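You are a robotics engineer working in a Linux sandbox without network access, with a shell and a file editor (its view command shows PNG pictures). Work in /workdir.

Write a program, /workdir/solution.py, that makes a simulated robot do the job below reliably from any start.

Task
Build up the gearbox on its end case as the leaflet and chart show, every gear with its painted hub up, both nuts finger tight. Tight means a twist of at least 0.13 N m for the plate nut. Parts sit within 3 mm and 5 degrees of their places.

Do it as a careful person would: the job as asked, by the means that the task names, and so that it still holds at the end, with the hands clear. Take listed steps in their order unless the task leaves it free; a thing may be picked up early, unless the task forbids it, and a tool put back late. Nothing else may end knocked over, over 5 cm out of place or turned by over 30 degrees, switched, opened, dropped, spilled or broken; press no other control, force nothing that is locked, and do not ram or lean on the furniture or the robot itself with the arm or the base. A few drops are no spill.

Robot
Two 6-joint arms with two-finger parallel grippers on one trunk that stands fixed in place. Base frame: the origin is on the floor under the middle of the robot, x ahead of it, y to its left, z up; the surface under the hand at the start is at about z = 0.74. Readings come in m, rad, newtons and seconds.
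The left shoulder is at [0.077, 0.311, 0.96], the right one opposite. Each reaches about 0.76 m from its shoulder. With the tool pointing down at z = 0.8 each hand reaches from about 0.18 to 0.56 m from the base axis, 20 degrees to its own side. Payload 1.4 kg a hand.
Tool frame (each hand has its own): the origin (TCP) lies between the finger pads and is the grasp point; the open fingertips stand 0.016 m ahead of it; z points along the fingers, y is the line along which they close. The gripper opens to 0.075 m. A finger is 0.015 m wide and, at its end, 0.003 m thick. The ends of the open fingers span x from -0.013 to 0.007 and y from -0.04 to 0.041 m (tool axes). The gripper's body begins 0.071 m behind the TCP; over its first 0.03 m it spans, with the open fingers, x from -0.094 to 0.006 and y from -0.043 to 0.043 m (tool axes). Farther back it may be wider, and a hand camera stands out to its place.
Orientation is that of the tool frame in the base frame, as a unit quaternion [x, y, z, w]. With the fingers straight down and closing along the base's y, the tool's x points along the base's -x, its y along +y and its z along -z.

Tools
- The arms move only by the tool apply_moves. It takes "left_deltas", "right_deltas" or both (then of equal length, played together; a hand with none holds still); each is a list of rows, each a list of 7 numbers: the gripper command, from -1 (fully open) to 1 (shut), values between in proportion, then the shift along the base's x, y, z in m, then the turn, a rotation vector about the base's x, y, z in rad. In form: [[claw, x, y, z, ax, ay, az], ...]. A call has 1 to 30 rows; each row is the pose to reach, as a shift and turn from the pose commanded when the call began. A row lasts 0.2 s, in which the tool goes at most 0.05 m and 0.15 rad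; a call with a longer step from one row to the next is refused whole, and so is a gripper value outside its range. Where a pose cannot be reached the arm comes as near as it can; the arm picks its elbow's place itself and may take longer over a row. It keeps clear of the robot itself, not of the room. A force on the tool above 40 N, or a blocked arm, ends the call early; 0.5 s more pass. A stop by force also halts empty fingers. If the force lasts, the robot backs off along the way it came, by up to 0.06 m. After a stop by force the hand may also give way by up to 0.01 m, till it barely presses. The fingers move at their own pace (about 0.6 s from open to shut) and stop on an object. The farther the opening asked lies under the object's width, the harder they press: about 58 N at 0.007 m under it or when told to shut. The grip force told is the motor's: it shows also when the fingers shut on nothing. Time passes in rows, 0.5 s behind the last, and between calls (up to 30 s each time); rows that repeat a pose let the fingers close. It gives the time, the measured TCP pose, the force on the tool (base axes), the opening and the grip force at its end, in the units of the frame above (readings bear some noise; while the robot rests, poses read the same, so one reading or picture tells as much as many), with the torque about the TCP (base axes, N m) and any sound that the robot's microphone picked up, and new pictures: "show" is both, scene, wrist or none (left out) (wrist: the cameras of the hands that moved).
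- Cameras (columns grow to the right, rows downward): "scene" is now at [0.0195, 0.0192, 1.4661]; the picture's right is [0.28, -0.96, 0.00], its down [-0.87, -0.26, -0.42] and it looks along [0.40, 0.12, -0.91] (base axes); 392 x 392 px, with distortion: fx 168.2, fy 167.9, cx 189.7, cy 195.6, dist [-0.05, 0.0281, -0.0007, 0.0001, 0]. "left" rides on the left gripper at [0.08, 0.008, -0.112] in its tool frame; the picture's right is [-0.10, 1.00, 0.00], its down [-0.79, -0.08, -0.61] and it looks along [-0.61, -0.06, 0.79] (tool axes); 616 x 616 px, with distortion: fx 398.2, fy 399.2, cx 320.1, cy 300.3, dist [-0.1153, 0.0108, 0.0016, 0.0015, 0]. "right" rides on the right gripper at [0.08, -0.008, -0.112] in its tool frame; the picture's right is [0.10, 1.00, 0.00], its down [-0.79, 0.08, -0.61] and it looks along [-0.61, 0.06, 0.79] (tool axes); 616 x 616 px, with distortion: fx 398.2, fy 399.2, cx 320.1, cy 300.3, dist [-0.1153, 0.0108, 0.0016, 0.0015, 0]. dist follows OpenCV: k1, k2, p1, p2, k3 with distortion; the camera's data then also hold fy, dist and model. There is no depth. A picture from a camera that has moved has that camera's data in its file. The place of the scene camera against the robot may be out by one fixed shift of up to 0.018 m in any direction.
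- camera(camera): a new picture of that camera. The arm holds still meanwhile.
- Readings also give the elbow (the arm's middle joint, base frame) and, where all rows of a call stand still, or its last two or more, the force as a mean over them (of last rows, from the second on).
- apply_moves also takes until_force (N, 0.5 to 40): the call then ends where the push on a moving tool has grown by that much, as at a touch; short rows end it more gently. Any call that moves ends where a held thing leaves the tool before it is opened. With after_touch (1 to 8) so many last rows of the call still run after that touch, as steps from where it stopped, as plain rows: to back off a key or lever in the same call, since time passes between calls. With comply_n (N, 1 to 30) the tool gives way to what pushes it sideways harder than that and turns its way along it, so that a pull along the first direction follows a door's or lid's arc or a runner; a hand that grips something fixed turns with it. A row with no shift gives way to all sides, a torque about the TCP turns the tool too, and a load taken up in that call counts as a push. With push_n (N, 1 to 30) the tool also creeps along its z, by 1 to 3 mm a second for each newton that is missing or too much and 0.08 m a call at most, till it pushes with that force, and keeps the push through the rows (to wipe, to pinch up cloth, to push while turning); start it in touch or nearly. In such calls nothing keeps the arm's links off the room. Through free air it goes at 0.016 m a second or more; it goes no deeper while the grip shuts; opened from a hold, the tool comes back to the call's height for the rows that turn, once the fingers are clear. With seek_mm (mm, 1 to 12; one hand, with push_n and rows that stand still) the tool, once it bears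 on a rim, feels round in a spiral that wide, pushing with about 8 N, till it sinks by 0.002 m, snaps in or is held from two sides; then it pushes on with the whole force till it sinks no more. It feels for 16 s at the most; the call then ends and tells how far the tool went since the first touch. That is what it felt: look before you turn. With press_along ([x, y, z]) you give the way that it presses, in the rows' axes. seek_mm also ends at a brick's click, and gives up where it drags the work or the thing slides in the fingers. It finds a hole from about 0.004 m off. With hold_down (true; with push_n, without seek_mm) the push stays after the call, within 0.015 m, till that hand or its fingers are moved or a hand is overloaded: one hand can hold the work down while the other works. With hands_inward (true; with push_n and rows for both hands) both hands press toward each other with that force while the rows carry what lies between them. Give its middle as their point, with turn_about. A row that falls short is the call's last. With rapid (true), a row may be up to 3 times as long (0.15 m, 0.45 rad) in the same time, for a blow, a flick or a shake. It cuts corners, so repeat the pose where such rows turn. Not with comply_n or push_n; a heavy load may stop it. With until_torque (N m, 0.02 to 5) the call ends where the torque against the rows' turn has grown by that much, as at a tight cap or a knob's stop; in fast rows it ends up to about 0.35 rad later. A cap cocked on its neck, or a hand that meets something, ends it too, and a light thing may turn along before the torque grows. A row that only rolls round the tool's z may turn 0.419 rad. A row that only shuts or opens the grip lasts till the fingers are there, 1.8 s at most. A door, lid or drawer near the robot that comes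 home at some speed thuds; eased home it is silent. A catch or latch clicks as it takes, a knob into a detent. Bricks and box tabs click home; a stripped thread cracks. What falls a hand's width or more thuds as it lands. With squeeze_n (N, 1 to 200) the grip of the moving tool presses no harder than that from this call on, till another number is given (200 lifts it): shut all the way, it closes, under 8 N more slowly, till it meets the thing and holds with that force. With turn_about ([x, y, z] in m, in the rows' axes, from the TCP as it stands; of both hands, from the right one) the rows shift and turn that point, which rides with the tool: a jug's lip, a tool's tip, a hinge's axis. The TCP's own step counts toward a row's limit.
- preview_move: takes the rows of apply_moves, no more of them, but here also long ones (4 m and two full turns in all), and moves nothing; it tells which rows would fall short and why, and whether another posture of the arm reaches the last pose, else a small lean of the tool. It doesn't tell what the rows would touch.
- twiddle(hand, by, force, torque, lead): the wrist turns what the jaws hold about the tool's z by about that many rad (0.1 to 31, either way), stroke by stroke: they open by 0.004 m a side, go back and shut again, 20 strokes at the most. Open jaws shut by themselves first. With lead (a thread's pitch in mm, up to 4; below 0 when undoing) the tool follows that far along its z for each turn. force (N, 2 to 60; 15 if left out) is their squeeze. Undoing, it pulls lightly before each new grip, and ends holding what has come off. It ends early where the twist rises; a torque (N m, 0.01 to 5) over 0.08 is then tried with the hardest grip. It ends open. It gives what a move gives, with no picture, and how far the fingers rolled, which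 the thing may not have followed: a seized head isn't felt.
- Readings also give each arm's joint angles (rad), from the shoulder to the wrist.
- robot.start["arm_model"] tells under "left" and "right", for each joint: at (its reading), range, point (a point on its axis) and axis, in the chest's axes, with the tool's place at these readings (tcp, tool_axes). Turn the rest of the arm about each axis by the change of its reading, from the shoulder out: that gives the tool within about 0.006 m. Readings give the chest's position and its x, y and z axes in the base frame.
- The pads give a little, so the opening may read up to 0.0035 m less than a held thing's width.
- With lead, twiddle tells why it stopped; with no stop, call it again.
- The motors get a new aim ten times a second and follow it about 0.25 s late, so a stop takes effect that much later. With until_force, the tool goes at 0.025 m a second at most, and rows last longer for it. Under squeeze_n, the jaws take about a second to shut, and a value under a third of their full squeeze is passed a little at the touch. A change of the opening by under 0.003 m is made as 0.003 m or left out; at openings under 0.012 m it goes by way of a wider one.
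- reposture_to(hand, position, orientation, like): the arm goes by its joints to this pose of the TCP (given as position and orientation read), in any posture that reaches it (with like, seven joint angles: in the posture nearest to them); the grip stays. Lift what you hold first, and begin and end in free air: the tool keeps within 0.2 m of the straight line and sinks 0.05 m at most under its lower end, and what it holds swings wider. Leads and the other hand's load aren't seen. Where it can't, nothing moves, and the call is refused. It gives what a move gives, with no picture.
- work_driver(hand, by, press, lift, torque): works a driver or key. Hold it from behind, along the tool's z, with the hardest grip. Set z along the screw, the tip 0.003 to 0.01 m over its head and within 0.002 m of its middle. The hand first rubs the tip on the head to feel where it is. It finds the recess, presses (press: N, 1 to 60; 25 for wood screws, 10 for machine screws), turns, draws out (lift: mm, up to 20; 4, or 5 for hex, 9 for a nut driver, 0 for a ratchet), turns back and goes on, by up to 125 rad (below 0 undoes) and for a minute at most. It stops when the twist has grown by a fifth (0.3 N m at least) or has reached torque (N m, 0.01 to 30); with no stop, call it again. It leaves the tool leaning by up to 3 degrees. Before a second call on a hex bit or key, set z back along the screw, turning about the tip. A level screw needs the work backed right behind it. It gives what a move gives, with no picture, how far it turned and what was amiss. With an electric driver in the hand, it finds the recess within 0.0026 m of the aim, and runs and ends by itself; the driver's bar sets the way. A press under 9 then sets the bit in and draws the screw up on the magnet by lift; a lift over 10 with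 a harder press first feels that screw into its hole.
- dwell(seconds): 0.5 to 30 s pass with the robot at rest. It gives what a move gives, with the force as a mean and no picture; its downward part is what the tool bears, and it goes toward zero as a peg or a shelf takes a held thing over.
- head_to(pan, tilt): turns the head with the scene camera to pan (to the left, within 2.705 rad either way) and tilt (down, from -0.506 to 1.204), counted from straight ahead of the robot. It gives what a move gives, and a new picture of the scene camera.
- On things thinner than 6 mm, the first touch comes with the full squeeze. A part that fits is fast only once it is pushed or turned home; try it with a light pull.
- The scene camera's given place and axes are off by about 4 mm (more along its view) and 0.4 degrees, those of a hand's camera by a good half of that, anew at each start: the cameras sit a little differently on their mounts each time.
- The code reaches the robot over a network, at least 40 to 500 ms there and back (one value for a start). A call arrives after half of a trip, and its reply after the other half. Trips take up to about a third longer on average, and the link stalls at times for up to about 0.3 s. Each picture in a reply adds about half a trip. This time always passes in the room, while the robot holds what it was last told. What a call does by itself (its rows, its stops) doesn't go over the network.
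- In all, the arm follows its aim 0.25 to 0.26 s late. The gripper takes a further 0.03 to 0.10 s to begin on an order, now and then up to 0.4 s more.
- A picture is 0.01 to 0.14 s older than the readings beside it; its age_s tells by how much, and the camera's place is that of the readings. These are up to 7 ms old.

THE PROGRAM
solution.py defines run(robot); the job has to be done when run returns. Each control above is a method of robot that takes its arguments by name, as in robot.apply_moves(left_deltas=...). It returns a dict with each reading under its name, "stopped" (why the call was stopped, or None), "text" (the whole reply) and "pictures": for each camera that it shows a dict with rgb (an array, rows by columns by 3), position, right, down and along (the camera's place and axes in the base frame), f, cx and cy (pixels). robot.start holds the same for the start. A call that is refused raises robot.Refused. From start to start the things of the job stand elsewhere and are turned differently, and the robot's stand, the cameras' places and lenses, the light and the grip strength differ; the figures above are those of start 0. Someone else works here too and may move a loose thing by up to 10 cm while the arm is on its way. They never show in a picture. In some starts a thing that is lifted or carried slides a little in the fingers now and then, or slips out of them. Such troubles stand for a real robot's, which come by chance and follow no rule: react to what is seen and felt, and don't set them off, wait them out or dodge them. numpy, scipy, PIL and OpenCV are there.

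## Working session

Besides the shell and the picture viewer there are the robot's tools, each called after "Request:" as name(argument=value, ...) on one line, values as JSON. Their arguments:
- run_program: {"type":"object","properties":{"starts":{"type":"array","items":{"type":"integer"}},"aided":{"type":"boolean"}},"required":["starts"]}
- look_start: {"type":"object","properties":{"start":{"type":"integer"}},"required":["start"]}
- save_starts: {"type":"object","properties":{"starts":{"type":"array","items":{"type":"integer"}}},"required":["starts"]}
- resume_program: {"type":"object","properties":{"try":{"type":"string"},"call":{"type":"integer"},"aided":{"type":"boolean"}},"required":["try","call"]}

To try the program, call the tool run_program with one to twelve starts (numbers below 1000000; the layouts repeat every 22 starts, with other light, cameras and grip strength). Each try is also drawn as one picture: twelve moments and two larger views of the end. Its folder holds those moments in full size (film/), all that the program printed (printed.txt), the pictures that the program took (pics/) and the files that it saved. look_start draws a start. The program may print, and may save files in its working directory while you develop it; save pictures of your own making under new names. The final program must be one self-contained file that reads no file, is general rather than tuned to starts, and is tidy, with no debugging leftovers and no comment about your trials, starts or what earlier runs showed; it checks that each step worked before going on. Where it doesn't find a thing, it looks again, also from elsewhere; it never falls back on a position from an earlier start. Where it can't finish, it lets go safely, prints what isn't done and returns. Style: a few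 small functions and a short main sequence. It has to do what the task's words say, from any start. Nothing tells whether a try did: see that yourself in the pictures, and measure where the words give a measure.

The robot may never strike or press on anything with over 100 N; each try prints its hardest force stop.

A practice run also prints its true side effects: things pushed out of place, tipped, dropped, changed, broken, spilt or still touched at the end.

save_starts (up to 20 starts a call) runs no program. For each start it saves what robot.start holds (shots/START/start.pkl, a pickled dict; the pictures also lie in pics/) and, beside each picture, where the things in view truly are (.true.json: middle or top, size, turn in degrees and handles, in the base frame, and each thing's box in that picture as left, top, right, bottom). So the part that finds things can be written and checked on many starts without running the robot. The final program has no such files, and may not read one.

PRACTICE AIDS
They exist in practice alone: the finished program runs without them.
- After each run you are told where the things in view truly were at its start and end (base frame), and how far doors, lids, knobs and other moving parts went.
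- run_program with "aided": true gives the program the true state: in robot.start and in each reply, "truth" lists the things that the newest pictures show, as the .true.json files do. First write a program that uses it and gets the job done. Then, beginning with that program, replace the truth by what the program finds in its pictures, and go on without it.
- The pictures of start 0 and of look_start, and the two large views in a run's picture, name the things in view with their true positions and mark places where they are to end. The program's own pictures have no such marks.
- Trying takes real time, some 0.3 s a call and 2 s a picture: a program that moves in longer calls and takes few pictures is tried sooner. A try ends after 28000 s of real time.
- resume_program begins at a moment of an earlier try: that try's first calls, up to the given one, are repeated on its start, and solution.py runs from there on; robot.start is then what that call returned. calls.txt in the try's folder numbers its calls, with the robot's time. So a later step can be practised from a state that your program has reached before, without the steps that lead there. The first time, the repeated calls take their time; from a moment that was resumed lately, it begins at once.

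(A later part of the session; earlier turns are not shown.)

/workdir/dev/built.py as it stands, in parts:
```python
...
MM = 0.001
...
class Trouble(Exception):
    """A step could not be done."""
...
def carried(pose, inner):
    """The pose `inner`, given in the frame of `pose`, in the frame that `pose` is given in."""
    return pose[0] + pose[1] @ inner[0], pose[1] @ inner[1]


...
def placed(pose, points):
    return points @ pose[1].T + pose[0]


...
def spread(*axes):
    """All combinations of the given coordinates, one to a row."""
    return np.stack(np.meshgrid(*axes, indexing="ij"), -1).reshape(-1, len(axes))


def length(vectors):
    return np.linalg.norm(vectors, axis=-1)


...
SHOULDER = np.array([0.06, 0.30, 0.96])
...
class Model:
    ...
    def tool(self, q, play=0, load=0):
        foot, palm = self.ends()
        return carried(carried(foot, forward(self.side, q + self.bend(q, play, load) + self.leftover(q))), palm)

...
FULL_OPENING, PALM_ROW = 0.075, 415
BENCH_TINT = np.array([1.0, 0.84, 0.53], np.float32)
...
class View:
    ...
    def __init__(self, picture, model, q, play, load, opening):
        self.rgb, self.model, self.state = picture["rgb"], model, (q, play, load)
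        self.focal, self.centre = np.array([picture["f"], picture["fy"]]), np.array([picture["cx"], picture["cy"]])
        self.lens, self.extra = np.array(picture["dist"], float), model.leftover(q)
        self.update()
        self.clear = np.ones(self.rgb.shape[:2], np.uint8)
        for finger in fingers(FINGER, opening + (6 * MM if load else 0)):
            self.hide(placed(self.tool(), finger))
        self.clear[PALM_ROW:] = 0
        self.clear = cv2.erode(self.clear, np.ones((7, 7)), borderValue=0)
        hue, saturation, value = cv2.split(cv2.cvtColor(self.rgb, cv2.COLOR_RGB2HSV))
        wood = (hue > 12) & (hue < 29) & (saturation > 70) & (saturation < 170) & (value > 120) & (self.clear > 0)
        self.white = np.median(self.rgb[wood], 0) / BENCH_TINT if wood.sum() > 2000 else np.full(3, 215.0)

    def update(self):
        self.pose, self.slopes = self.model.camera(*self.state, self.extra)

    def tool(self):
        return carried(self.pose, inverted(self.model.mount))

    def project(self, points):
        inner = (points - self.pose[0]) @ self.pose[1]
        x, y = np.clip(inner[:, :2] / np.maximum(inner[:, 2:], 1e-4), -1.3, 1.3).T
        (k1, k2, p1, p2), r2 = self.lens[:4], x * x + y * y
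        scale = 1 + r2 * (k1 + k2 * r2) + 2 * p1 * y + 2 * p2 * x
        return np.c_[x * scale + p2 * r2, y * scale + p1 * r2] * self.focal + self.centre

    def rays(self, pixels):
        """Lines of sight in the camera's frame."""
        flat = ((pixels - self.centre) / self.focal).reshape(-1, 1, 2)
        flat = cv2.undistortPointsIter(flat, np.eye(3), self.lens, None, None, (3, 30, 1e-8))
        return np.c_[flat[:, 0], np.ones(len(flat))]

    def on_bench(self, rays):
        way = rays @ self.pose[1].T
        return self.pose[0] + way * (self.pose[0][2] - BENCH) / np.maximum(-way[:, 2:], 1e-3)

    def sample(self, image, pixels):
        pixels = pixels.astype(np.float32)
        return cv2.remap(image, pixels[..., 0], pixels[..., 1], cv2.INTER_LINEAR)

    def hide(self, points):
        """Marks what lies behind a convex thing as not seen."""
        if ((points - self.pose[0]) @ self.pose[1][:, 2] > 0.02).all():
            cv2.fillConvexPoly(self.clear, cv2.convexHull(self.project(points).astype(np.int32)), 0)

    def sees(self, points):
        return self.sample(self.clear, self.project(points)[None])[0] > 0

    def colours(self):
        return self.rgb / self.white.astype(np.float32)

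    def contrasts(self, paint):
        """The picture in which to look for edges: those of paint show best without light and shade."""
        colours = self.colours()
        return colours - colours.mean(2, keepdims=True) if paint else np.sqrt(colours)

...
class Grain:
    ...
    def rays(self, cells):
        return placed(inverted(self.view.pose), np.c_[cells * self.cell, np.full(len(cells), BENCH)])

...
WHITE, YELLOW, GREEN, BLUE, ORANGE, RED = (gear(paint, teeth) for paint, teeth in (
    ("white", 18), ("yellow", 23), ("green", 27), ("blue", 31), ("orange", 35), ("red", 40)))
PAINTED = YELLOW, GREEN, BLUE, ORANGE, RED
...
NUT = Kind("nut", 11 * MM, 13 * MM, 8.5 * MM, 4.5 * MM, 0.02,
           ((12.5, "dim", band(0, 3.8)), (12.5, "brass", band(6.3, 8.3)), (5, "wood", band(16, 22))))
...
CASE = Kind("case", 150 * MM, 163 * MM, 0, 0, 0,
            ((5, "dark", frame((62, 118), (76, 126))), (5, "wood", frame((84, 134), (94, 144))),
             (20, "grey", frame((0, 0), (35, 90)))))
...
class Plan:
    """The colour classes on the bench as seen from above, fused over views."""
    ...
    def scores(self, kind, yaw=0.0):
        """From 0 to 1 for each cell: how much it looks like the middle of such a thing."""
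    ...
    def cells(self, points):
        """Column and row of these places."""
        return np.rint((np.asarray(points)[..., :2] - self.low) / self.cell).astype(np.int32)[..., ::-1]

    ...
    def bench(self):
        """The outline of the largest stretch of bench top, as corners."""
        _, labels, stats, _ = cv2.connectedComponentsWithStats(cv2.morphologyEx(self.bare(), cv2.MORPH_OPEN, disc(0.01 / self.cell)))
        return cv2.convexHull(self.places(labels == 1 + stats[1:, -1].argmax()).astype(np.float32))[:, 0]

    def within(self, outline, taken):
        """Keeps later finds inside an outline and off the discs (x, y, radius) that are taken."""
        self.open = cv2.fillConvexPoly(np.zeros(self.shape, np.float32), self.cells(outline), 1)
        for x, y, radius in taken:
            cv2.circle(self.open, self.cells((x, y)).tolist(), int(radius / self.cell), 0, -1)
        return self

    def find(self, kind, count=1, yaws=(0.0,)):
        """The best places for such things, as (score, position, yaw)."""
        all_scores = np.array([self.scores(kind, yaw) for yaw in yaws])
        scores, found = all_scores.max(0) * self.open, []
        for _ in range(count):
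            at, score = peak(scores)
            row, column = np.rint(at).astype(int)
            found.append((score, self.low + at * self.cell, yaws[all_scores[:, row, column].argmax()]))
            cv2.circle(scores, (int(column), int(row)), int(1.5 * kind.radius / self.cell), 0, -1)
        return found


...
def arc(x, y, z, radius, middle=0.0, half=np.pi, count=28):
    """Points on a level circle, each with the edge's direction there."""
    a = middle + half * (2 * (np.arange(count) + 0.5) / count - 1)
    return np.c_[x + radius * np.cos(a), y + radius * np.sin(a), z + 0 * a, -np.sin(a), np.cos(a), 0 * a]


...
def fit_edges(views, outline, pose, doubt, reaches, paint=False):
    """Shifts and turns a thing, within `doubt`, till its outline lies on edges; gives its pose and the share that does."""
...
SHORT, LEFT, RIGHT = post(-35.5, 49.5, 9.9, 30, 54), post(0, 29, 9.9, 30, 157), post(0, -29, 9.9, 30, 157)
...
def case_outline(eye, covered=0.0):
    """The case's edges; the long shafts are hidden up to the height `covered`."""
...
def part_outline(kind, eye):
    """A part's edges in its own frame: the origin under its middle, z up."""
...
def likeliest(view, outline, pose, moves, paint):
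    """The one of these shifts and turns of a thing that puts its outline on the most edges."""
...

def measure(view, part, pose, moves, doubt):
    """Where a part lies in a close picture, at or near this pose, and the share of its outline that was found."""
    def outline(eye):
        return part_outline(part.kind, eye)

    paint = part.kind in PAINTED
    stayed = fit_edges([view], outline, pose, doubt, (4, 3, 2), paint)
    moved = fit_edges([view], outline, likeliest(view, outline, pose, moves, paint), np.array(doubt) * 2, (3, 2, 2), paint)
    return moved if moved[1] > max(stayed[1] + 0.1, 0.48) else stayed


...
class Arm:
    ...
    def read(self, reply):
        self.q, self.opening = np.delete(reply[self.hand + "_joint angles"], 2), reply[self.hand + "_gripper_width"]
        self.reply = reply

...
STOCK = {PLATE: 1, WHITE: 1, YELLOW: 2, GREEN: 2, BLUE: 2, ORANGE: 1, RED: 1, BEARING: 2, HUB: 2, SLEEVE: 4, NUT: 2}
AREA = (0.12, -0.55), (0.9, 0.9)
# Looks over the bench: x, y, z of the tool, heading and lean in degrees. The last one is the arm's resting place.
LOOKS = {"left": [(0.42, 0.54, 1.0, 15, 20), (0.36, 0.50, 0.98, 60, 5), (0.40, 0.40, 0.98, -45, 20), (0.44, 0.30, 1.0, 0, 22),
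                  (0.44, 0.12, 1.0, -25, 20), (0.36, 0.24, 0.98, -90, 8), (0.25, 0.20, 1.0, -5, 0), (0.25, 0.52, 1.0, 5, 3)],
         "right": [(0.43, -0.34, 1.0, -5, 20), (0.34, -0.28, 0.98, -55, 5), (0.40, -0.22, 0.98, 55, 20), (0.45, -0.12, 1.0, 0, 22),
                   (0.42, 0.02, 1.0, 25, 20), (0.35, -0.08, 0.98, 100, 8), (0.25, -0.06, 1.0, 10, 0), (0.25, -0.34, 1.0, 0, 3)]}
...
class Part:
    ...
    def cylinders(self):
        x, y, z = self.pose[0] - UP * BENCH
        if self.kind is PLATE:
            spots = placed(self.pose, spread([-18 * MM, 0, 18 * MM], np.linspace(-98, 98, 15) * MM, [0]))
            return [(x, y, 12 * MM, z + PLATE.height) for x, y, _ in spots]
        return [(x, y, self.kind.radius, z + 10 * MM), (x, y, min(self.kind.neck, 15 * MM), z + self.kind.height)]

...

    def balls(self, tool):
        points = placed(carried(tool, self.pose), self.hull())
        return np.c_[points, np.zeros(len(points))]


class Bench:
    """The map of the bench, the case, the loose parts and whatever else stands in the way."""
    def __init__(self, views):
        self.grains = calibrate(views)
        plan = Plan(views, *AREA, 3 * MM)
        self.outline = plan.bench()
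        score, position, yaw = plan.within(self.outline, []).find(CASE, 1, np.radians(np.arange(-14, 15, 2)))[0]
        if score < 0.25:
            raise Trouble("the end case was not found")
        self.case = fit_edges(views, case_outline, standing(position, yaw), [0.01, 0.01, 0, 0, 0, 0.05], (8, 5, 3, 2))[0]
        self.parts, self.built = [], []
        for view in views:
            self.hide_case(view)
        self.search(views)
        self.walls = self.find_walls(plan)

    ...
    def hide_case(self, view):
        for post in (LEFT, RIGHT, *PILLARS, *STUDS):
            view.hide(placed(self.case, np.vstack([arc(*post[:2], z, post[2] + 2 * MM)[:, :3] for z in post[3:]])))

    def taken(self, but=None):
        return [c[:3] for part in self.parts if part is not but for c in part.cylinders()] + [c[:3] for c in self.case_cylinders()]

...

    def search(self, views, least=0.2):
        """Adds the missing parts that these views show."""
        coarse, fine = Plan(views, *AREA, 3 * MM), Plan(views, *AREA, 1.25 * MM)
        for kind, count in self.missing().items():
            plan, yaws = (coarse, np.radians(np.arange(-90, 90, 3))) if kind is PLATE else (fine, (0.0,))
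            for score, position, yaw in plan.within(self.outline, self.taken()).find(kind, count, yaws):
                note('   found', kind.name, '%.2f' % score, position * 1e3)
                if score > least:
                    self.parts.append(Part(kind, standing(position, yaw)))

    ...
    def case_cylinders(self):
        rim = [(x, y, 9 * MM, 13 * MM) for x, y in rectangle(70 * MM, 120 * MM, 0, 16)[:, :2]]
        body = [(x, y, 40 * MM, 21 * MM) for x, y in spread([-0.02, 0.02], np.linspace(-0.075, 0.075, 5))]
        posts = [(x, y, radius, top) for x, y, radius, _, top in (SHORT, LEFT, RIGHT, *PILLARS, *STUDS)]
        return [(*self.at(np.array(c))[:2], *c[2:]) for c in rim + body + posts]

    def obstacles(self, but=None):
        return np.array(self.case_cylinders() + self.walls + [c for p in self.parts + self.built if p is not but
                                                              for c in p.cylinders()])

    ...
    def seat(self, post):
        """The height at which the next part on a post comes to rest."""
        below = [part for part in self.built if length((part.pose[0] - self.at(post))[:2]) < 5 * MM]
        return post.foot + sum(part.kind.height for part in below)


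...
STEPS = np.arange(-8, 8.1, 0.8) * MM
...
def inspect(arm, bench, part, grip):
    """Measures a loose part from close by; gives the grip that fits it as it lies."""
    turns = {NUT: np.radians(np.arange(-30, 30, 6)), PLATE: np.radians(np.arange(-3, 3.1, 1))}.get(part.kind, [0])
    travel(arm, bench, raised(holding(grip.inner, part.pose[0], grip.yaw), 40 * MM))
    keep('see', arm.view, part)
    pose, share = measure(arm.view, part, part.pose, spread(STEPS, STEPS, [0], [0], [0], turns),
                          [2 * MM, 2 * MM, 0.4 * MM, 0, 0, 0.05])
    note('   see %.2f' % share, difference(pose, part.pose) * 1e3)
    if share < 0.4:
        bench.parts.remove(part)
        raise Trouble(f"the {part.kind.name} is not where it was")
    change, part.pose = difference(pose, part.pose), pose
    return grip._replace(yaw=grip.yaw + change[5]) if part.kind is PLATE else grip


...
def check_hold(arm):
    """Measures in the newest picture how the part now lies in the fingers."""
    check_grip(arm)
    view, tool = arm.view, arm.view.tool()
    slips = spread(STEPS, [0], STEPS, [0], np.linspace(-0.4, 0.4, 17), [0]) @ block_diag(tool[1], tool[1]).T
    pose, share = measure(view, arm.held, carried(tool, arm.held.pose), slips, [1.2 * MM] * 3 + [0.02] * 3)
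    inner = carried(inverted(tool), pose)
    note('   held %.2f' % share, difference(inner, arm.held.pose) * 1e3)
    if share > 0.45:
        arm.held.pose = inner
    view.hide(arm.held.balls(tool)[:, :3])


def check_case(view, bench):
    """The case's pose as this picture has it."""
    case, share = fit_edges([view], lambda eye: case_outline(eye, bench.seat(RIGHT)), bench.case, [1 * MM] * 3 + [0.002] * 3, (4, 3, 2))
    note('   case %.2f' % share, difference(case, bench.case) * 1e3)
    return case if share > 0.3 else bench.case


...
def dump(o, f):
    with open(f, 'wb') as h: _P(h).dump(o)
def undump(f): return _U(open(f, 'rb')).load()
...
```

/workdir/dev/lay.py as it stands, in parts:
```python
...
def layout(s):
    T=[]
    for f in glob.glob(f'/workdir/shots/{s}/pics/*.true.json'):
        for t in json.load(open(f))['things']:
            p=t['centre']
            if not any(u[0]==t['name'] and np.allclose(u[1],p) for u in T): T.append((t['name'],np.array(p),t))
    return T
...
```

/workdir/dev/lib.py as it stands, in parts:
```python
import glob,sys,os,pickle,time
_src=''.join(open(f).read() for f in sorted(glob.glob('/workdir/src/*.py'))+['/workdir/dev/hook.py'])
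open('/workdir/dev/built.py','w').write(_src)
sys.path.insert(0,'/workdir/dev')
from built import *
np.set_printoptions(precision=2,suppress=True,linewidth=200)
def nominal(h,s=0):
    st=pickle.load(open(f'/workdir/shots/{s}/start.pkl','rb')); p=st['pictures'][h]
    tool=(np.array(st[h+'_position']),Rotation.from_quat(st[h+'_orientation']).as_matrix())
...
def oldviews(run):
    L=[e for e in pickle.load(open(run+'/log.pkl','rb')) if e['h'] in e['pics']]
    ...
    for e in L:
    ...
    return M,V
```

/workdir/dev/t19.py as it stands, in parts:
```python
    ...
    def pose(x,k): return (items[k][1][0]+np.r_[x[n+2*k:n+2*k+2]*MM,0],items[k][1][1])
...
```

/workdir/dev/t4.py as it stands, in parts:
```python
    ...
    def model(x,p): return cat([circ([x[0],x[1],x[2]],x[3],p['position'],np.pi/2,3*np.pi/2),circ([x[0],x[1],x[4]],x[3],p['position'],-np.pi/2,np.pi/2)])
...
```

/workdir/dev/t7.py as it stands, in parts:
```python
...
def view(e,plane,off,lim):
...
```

View /workdir/pics/m.png

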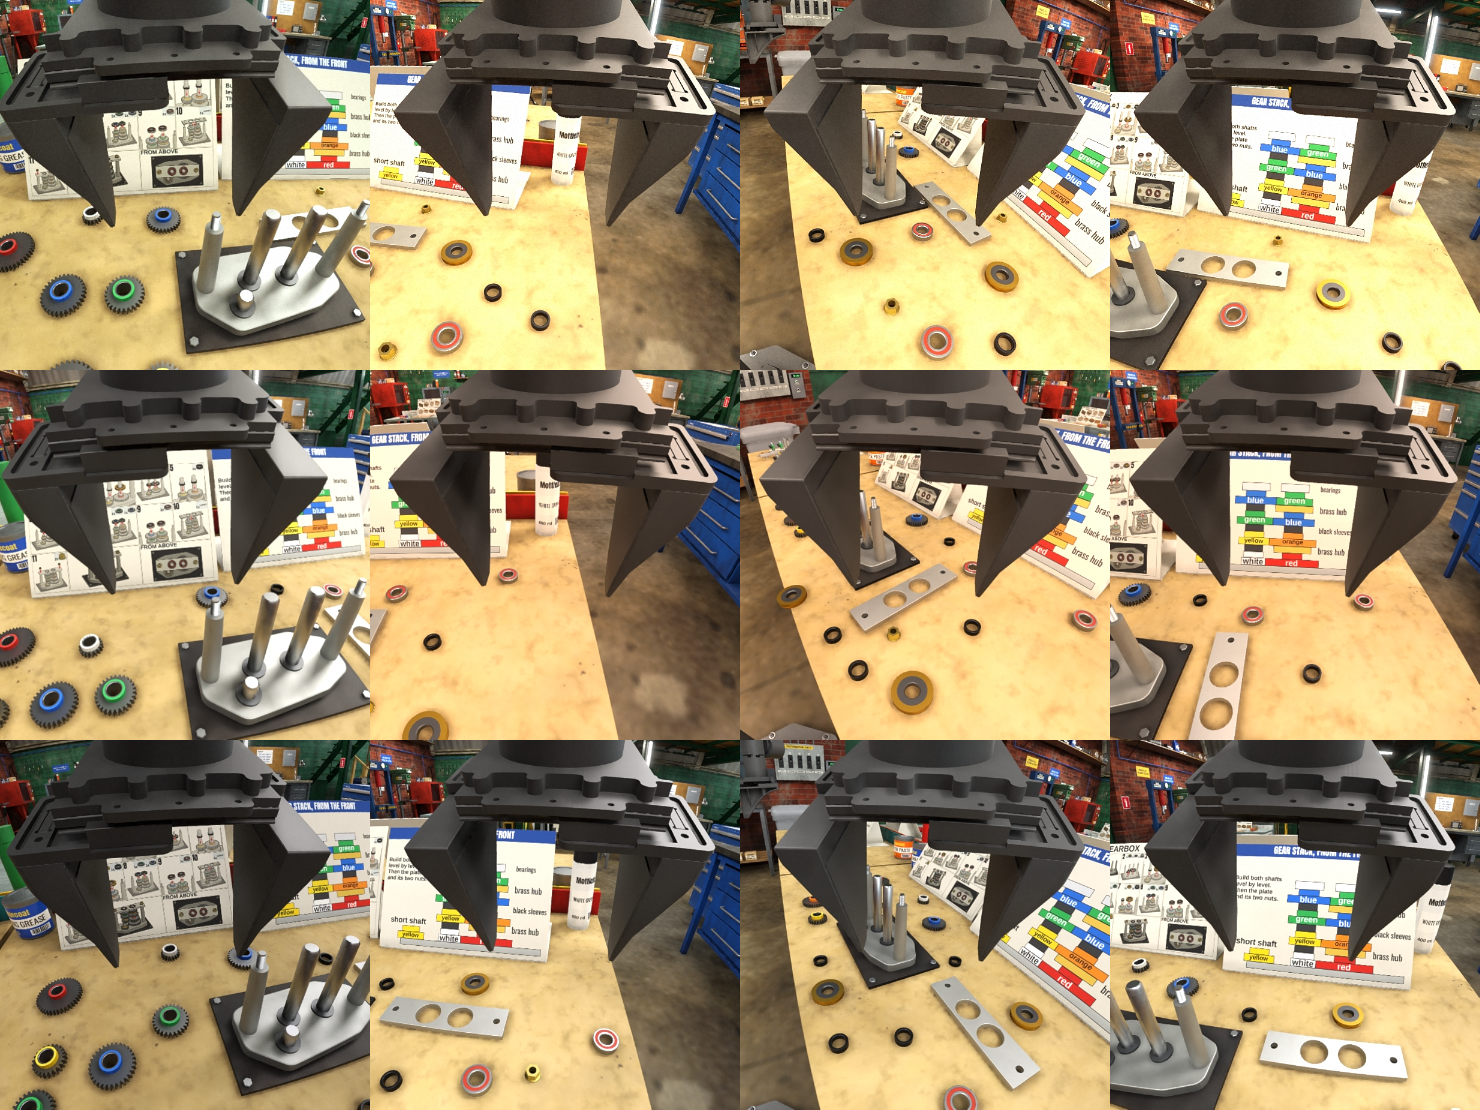

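```bash
cd /workdir && python - <<'E'
p='src/c_view.py'; s=open(p).read()
a=s.index("        hue, saturation, value = cv2.split(cv2.cvtColor(self.rgb"); b=s.index("    def update(self):")
s=s[:a]+'''        self.white = self.find_white()

    def find_white(self):
        """How bright each channel is, judged by the bench top; red and green may be burnt out on most of it."""
        pixels = spread(np.arange(0, self.rgb.shape[1], 4), np.arange(0, PALM_ROW, 4))
        x, y, _ = self.on_bench(self.rays(pixels)).T
        rgb = self.rgb[pixels[:, 1], pixels[:, 0]][(abs(x - 0.5) < 0.25) & (abs(y - 0.17) < 0.52)] + 1.0
        red, green, blue = rgb.T
        wood = rgb[(abs(green / red - 0.88) < 0.15) & (abs(blue / green - 0.64) < 0.12) & (red > 110)]
        if len(wood) < 120:
            return np.full(3, 215.0)
        dimmest = wood[wood[:, 0] <= max(250, np.percentile(wood[:, 0], 3))]
        return np.median(dimmest / dimmest[:, 2:], 0) * np.median(wood[:, 2]) / BENCH_TINT

'''+s[b:]
s=s.replace('''        return self.rgb / self.white.astype(np.float32)

''','''        """The picture in even light; what is burnt out but not white is taken to be the bench top."""
        colours = cv2.transform(np.float32(self.rgb), np.diag(1 / self.white))
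        burnt = (self.rgb[..., 0] > 250) & (self.rgb[..., 2] < 220)
        wood = colours[burnt, 2:] * BENCH_TINT / BENCH_TINT[2]
        colours[burnt] = np.maximum(colours[burnt], wood * (self.rgb[burnt] > 250))
        return colours

''')
s=s.replace('''        colours = self.colours()
        return colours - colours.mean''','''        colours = cv2.transform(np.float32(self.rgb), np.diag(1 / self.white))
        return colours - colours.mean''')
open(p,'w').write(s)

p='src/d_find.py'; s=open(p).read()
a=s.index("    def within(self"); b=s.index("    def find(self")
s=s[:a]+'''    def within(self, outline, taken=(), doubtful=()):
        """Keeps later finds inside an outline and off the discs (x, y, radius) that are taken."""
        self.open = cv2.fillConvexPoly(np.zeros(self.shape, np.float32), self.cells(outline), 1)
        for discs, weight in ((doubtful, 0.5), (taken, 0)):
            for x, y, radius in discs:
                cv2.circle(self.open, self.cells((x, y)).tolist(), int(radius / self.cell), weight, -1)
        return self

'''+s[b:]
a=s.index("def measure(view")
s=s[:a]+'''def measure(view, outline, pose, moves, doubt, paint=False):
    """Where a thing lies in a close picture, at or near this pose, and the share of its outline that was found."""
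    stayed = fit_edges([view], outline, pose, doubt, (4, 3, 2), paint)
    moved = fit_edges([view], outline, likeliest(view, outline, pose, moves, paint), np.array(doubt) * 2, (3, 2, 2), paint)
    return moved if moved[1] > max(stayed[1] + 0.1, 0.48) else stayed


'''
open(p,'w').write(s)

p='src/g_bench.py'; s=open(p).read()
s=s.replace('''    def balls(self, tool):''','''    def measure(self, view, pose, moves, doubt):
        return measure(view, lambda eye: part_outline(self.kind, eye), pose, moves, doubt, self.kind in PAINTED)

    def balls(self, tool):''')
s=s.replace("plan.within(self.outline, []).find(CASE","plan.within(self.outline).find(CASE")
s=s.replace("self.parts, self.built = [], []","self.parts, self.built, self.duds = [], [], []")
s=s.replace('''            for score, position, yaw in plan.within(self.outline, self.taken()).find(kind, count, yaws):
''','''            duds = [(*part.pose[0][:2], 12 * MM) for part in self.duds if part.kind is kind]
            for score, position, yaw in plan.within(self.outline, self.taken(), duds).find(kind, count, yaws):
''')
s=s.replace('''        self.outline = plan.bench()
''','''        self.outline = cv2.intersectConvexConvex(plan.bench(), REACH)[1][:, 0]
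''')
s=s.replace('''AREA = (0.12, -0.55), (0.9, 0.9)
''','''AREA = (0.12, -0.55), (0.9, 0.9)
REACH = cv2.convexHull(np.float32(np.vstack([arc(SHOULDER[0], y, 0, 0.76)[:, :2] for y in (SHOULDER[1], -SHOULDER[1])])))[:, 0]
# The robot's own trunk and the feet of its arms, with room to spare, as cylinders: x, y, radius, top over the bench.
TRUNK = [(0.13, y, 0.05, 0.14) for y in np.linspace(-0.41, 0.41, 28)] + [(0.06, y, 0.09, 0.27) for y in (0.3, -0.3)]
''')
s=s.replace('''        return np.array(self.case_cylinders() + self.walls + [c for p in self.parts + self.built if p is not but
                                                              for c in p.cylinders()])''','''        parts = [c for part in self.parts + self.built if part is not but for c in part.cylinders()]
        return np.array(TRUNK + self.walls + self.case_cylinders() + parts)''')
s=s.replace('''    def search(self, views''','''    def forget(self, part):
        """Gives up a part that is not where it seemed to be."""
        self.parts.remove(part)
        self.duds.append(part)

    def search(self, views''')
open(p,'w').write(s)

p='src/h_work.py'; s=open(p).read()
s=s.replace('''measure(arm.view, part, part.pose, spread(STEPS, STEPS, [0], [0], [0], turns),
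                          [2 * MM''','''part.measure(arm.view, part.pose, spread(STEPS, STEPS, [0], [0], [0], turns),
                               [2 * MM''')
s=s.replace('''        bench.parts.remove(part)
        raise Trouble(f"the {part.kind.name} is not''','''        bench.forget(part)
        raise Trouble(f"the {part.kind.name} is not''')
open(p,'w').write(s)
p='src/i_build.py'; s=open(p).read()
s=s.replace("measure(view, arm.held, carried(","arm.held.measure(view, carried(").replace("measure(arm.view, part, part.pose,","part.measure(arm.view, part.pose,")
s=s.replace('''    case, share = fit_edges([view], lambda eye: case_outline(eye, bench.seat(RIGHT)), bench.case, [1 * MM] * 3 + [0.002] * 3, (4, 3, 2))
''','''    shifts = spread(STEPS * 0.75, STEPS * 0.75, STEPS[2::4] * 0.75, [0], [0], [0]) @ block_diag(view.pose[1], np.eye(3)).T
    case, share = measure(view, lambda eye: case_outline(eye, bench.seat(RIGHT)), bench.case, shifts, [1.5 * MM] * 3 + [0.002] * 3)
''')
open(p,'w').write(s)
E
cat > dev/t25.py <<'E'
# survey check on all stored maps
import sys; sys.path.insert(0,'/workdir/dev')
from lib import *
from lay import layout
import built
np.set_printoptions(precision=1,suppress=True,linewidth=250)
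os.makedirs('/workdir/dev/st',exist_ok=True)
for r in sys.argv[1:]:
    s=int(r.split('start')[1]); V=undump(r+'/map.pkl')
    for v in V: v.white=v.find_white()
    log=[]; built.note=lambda *a: log.append(a)
    b=Bench(V)
    arms=undump(r+'/k018_state.pkl')[0]
    for a in arms: a.model=next(v.model for v in V if v.model.side==a.side); a.view=None; a.trim=np.zeros(6)
    T=layout(s); P=np.array([p.pose[0][:2] for p in b.parts]); Q=np.array([t[1][:2] for t in T])
    d=cdist(Q,P); j=d.argmin(1); M=cv2.estimateAffinePartial2D(P[j]*1e3,Q*1e3,method=cv2.LMEDS)[0]
    e=length(P[j]*1e3@M[:,:2].T+M[:,2]-Q*1e3)
    print(s,'err',np.sort(e)[[8,-2,-1]],'scale %.4f'%length(M[0,:2]),' '.join('%s%s'%(a[1][:2],a[2][1:]) for a in log))
    b.grains=None; dump((arms,b),f'/workdir/dev/st/{s}.pkl')
E
ls runs/014_start0/map.pkl runs/014_start8/map.pkl; (python dev/t25.py runs/020_start1[1-9] runs/014_start0 & python dev/t25.py runs/019_start* runs/014_start8; wait)
```

```text
runs/014_start0/map.pkl
runs/014_start8/map.pkl
1 err [0.9 1.5 1.9] scale 0.9989 pl.95 wh.73 ye.50 ye.39 gr.85 gr.64 bl.84 bl.79 or.81 re.74 be.86 be.83 br.97 br.92 sl.89 sl.88 sl.84 sl.79 nu.76 nu.47
10 err [0.8 1.3 2.6] scale 0.9984 pl.93 wh.75 ye.69 ye.44 gr.84 gr.83 bl.91 bl.86 or.95 re.86 be.92 be.83 br.91 br.91 sl.93 sl.93 sl.91 sl.86 nu.70 nu.64
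2 err [0.8 1.3 2.5] scale 0.9987 pl.94 wh.72 ye.56 ye.43 gr.92 gr.73 bl.83 bl.72 or.75 re.84 be.87 be.84 br.88 br.83 sl.86 sl.84 sl.81 sl.81 nu.61 nu.58
3 err [0.7 2.3 2.5] scale 1.0000 pl.92 wh.66 ye.50 ye.34 gr.89 gr.73 bl.84 bl.72 or.62 re.80 be.79 be.58 br.88 br.84 sl.90 sl.87 sl.81 sl.77 nu.83 nu.60
4 err [0.6 1.2 1.9] scale 0.9971 pl.91 wh.71 ye.52 ye.51 gr.81 gr.81 bl.91 bl.79 or.87 re.84 be.92 be.86 br.97 br.91 sl.86 sl.86 sl.85 sl.83 nu.54 nu.52
5 err [0.8 1.9 2.2] scale 0.9996 pl.94 wh.68 ye.61 ye.43 gr.87 gr.75 bl.82 bl.77 or.91 re.81 be.85 be.80 br.91 br.90 sl.87 sl.85 sl.81 sl.79 nu.71 nu.66
6 err [0.3 1.2 2.1] scale 0.9979 pl.90 wh.90 ye.67 ye.53 gr.89 gr.83 bl.86 bl.77 or.96 re.90 be.88 be.85 br.95 br.87 sl.90 sl.88 sl.87 sl.83 nu.77 nu.63
7 err [0.6 1.2 1.7] scale 0.9986 pl.93 wh.70 ye.53 ye.37 gr.83 gr.74 bl.84 bl.75 or.73 re.75 be.78 be.76 br.88 br.68 sl.89 sl.84 sl.84 sl.82 nu.63 nu.56
9 err [0.8 2.1 3.4] scale 0.9975 pl.88 wh.67 ye.49 ye.49 gr.85 gr.68 bl.77 bl.72 or.84 re.79 be.79 be.75 br.77 br.70 sl.89 sl.83 sl.79 sl.70 nu.60 nu.56
8 err [0.9 1.7 2.1] scale 1.0003 pl.96 wh.84 ye.61 ye.61 gr.87 gr.74 bl.80 bl.72 or.83 re.81 be.92 be.70 br.88 br.77 sl.87 sl.82 sl.81 sl.75 nu.95 nu.45
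11 err [0.5 1.1 1.4] scale 0.9974 pl.95 wh.68 ye.53 ye.44 gr.86 gr.78 bl.81 bl.70 or.64 re.83 be.89 be.67 br.88 br.82 sl.89 sl.88 sl.88 sl.87 nu.67 nu.58
12 err [0.8 2.9 3.3] scale 0.9981 pl.73 wh.72 ye.41 ye.29 gr.82 gr.79 bl.86 bl.79 or.82 re.83 be.86 be.85 br.94 br.78 sl.83 sl.83 sl.79 sl.77 nu.75 nu.43
13 err [0.7 1.5 2. ] scale 0.9975 pl.93 wh.78 ye.67 ye.49 gr.82 gr.77 bl.88 bl.74 or.94 re.78 be.94 be.83 br.95 br.85 sl.90 sl.90 sl.87 sl.86 nu.72 nu.50
14 err [0.6 1.2 1.5] scale 0.9985 pl.97 wh.72 ye.70 ye.58 gr.87 gr.75 bl.88 bl.75 or.89 re.84 be.88 be.84 br.94 br.85 sl.90 sl.89 sl.86 sl.86 nu.48 nu.46
15 err [0.4 1.5 2.5] scale 0.9980 pl.93 wh.72 ye.51 ye.46 gr.81 gr.79 bl.91 bl.76 or.93 re.87 be.92 be.58 br.79 br.73 sl.88 sl.86 sl.84 sl.84 nu.62 nu.56
16 err [0.7 1.7 2.1] scale 0.9990 pl.93 wh.77 ye.77 ye.60 gr.81 gr.81 bl.88 bl.83 or.94 re.84 be.87 be.81 br.92 br.78 sl.89 sl.86 sl.84 sl.79 nu.68 nu.51
17 err [1.  1.5 1.9] scale 1.0008 pl.93 wh.77 ye.58 ye.46 gr.82 gr.81 bl.78 bl.77 or.93 re.84 be.68 be.67 br.96 br.92 sl.92 sl.89 sl.88 sl.88 nu.81 nu.70
18 err [0.7 1.6 2. ] scale 0.9979 pl.84 wh.76 ye.48 ye.38 gr.82 gr.80 bl.89 bl.70 or.70 re.82 be.67 be.50 br.84 br.66 sl.87 sl.87 sl.85 sl.84 nu.64 nu.60
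19 err [0.6 1.1 1.9] scale 0.9999 pl.88 wh.86 ye.53 ye.38 gr.86 gr.83 bl.92 bl.82 or.94 re.84 be.88 be.82 br.88 br.86 sl.93 sl.92 sl.90 sl.86 nu.64 nu.49
0 err [0.5 1.  3.1] scale 0.9981 pl.92 wh.73 ye.47 ye.32 gr.83 gr.82 bl.93 bl.81 or.76 re.87 be.85 be.79 br.91 br.83 sl.83 sl.80 sl.79 sl.78 nu.78 nu.56
```

```bash
cd /workdir && cat > dev/t26.py <<'E'
import sys; sys.path.insert(0,'/workdir/dev')
from lib import *
import built
np.set_printoptions(precision=1,suppress=True,linewidth=250)
class B:
    def seat(s,p): return s.h
for r in sys.argv[1:]:
    out=[]
    for f in sorted(glob.glob(r+'/k*_over.pkl')):
        v,held,case,h=undump(f); b=B(); b.case=case; b.h=h; v.white=v.find_white()
        v.hide(held.balls(v.tool())[:,:3]); log=[]; built.note=lambda *a: log.append(a)
        c=check_case(v,b); d=(placed(c,[0,0,.157])-placed(case,[0,0,.157]))*1e3
        out.append('%s%s %s'%('lr'[v.model.side<0],log[0][0][-3:],('%.1f,%.1f,%.1f'%tuple(d))))
    print(r[-2:],' | '.join(out[:16]))
E
(python dev/t26.py runs/020_start1[1-4] & python dev/t26.py runs/020_start1[5-9]; wait)
cat > /tmp/a.py <<'E'
import sys; sys.path.insert(0,'/workdir/dev')
from lib import *
import dataclasses
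for s,r in ((12,'020'),(3,'019'),(0,'014')):
    V=undump(f'runs/{r}_start{s}/map.pkl'); arms,b=undump(f'dev/st/{s}.pkl')
    for v in V: v.white=v.find_white(); b.hide_case(v)
    P=Plan(V,*AREA,1.25e-3)
    for p in b.parts:
        if p.kind in(YELLOW,NUT,WHITE):
            c=P.cells(p.pose[0])
            print(s,p.kind.name,[round(float(P.scores(dataclasses.replace(p.kind,looks=(l,)))[c[1],c[0]]),2) for l in p.kind.looks],end=' ')
            if p.kind is YELLOW:
                pts=placed(p.pose,arc(0,0,.02,.0137)[:,:3]); v=min([v for v in V if v.sees(pts).all()],key=lambda v:length(v.pose[0]-p.pose[0]))
                print(np.percentile(cv2.cvtColor(v.sample(v.colours(),v.project(pts)[None]),cv2.COLOR_RGB2HSV)[0],[15,50,85],axis=0).T.ravel(),end='')
            print()
E
python /tmp/a.py
```

```text
15 l.61 -2.5,-1.0,1.0 | l.40 -0.9,-0.7,0.3 | l.35 -2.1,1.2,0.8 | l.60 -2.1,-1.6,1.7 | l.65 -1.8,-1.7,1.7 | l.68 -2.8,0.8,2.4 | l.79 -1.9,0.4,0.6 | l.83 -2.1,-0.6,0.6 | l.88 -0.5,-1.0,0.7 | l.86 -1.9,0.6,-0.1 | l.91 -1.6,0.1,0.1 | l.84 -3.0,1.8,0.2
16 l.69 -0.7,0.9,-0.5 | l.77 -1.6,1.8,-0.4 | l.87 -0.8,0.7,-0.5 | l.81 -0.7,0.7,-0.3 | l.87 -0.9,0.1,0.1 | l.88 -1.1,0.7,-0.4 | l.80 -1.5,1.7,-0.5 | l.85 -0.5,0.2,-0.5
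17 l.67 0.8,-0.1,-0.4 | l.62 0.7,0.1,-1.0 | l.65 0.3,-1.0,-1.0 | l.66 0.8,0.3,-0.7 | l.71 0.9,0.1,-0.8 | l.64 1.1,-0.8,-0.2 | l.64 1.3,-0.7,-0.1 | l.80 -1.8,0.5,-1.0 | l.84 -2.3,-1.3,-0.1 | l.89 -0.7,-1.1,0.1 | l.85 -1.2,-0.6,0.3 | l.87 -2.5,0.9,-0.1
18 l.65 -2.4,-1.5,-0.4 | l.68 -1.6,-1.1,0.6 | l.83 -2.2,0.1,-0.5 | l.83 -1.9,-0.2,-0.6 | l.82 0.1,-1.1,-0.5 | l.85 -1.6,-0.6,0.1 | l.87 -1.4,-0.1,-0.6 | l.85 -1.5,-0.2,-0.5 | l.79 -0.8,0.7,0.2 | l.76 -1.4,0.3,0.1
19 l.59 1.1,-3.5,-0.2 | l.77 0.6,-1.9,0.1 | l.77 -1.6,-0.2,-0.4 | l.83 -0.7,-0.2,0.4 | l.81 0.0,-0.6,0.4 | l.82 -0.6,-0.1,0.7
11 l.68 0.5,-0.5,0.3 | l.86 -0.3,0.5,1.4 | l.85 -1.4,1.5,-0.3 | l.88 -1.4,-0.0,-0.2 | l.87 -0.8,0.4,-0.3 | l.84 -2.0,0.1,0.1 | l.80 -0.9,0.6,-0.4 | r.79 -3.9,2.1,-2.1 | r.83 -1.6,1.6,0.5 | l.81 -2.1,0.6,-0.1 | l.80 -1.6,0.6,-0.3 | l.84 -0.8,0.2,0.5 | r.73 -1.8,2.6,0.7 | l.79 -0.6,0.1,0.2 | r.80 -1.0,2.6,1.7 | l.79 -1.0,-0.1,0.5
12 l.63 -2.2,0.6,-0.7 | l.57 -2.6,0.1,-1.7 | l.60 -2.5,0.5,-1.3 | l.83 -6.1,2.3,-0.6 | l.82 -6.6,1.5,-1.1 | l.86 -6.5,1.6,-1.2 | l.85 -5.5,1.4,-1.0 | l.83 -6.7,1.7,-1.7 | l.72 -4.0,2.3,-1.3 | l.79 -3.7,1.6,-0.8 | l.85 -3.0,0.3,0.3 | l.85 -1.0,0.1,-0.6 | l.80 -3.0,0.1,-0.0 | l.82 -3.1,-0.5,0.6 | l.81 -4.9,1.9,0.1 | l.78 -4.9,0.7,-0.1
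13 l.57 -0.1,0.2,0.8
14 l.63 -2.0,1.0,-1.1 | l.85 -3.0,-0.5,-1.6 | l.89 -3.3,-0.3,-1.1 | l.88 -0.8,-1.2,-0.9 | l.84 -2.4,-0.4,-0.7 | l.86 -3.4,0.7,-1.2 | l.81 -1.9,0.3,-0.9 | l.83 -1.3,-1.4,-0.4 | l.86 -2.2,-0.0,-2.1 | l.87 -2.6,1.0,-0.2 | l.76 -2.3,-0.3,-0.3 | r.77 -4.6,-1.8,3.2 | l.74 -1.4,-1.5,0.3 | r.83 -6.6,-0.5,3.1 | l.79 -1.0,-0.2,-0.0 | l.82 -1.7,-0.4,-0.1
12 white gear [0.98, 1.0, 0.79, 0.93] 
12 yellow gear [0.95, 1.0, 0.98, 0.44] [47.83 52.91 56.79  0.39  0.49  0.86  0.68  0.91  1.16]
12 yellow gear [0.41, 0.99, 0.98, 0.71] [36.2  41.72 47.94  0.1   0.47  0.85  0.8   1.08  1.42]
12 nut [0.98, 0.8, 0.93] 
12 nut [0.83, 0.55, 0.95] 
3 white gear [0.95, 0.99, 0.8, 0.88] 
3 yellow gear [0.7, 1.0, 0.99, 0.72] [42.47 52.05 58.51  0.47  0.47  0.47  1.13  1.18  1.31]
3 yellow gear [0.96, 1.0, 0.98, 0.36] [48.9  54.14 59.4   0.41  0.47  0.75  0.83  0.98  1.11]
3 nut [0.99, 0.86, 0.98] 
3 nut [0.93, 0.65, 0.98] 
0 white gear [0.99, 1.0, 0.84, 0.89] 
0 yellow gear [0.75, 0.99, 0.98, 0.64] [52.72 53.56 54.19  0.48  0.51  0.57  1.06  1.12  1.17]
0 yellow gear [0.92, 1.0, 0.99, 0.36] [48.85 51.47 53.39  0.44  0.54  0.71  0.78  0.97  1.09]
0 nut [0.99, 0.8, 0.99] 
0 nut [0.92, 0.64, 0.97] 
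```

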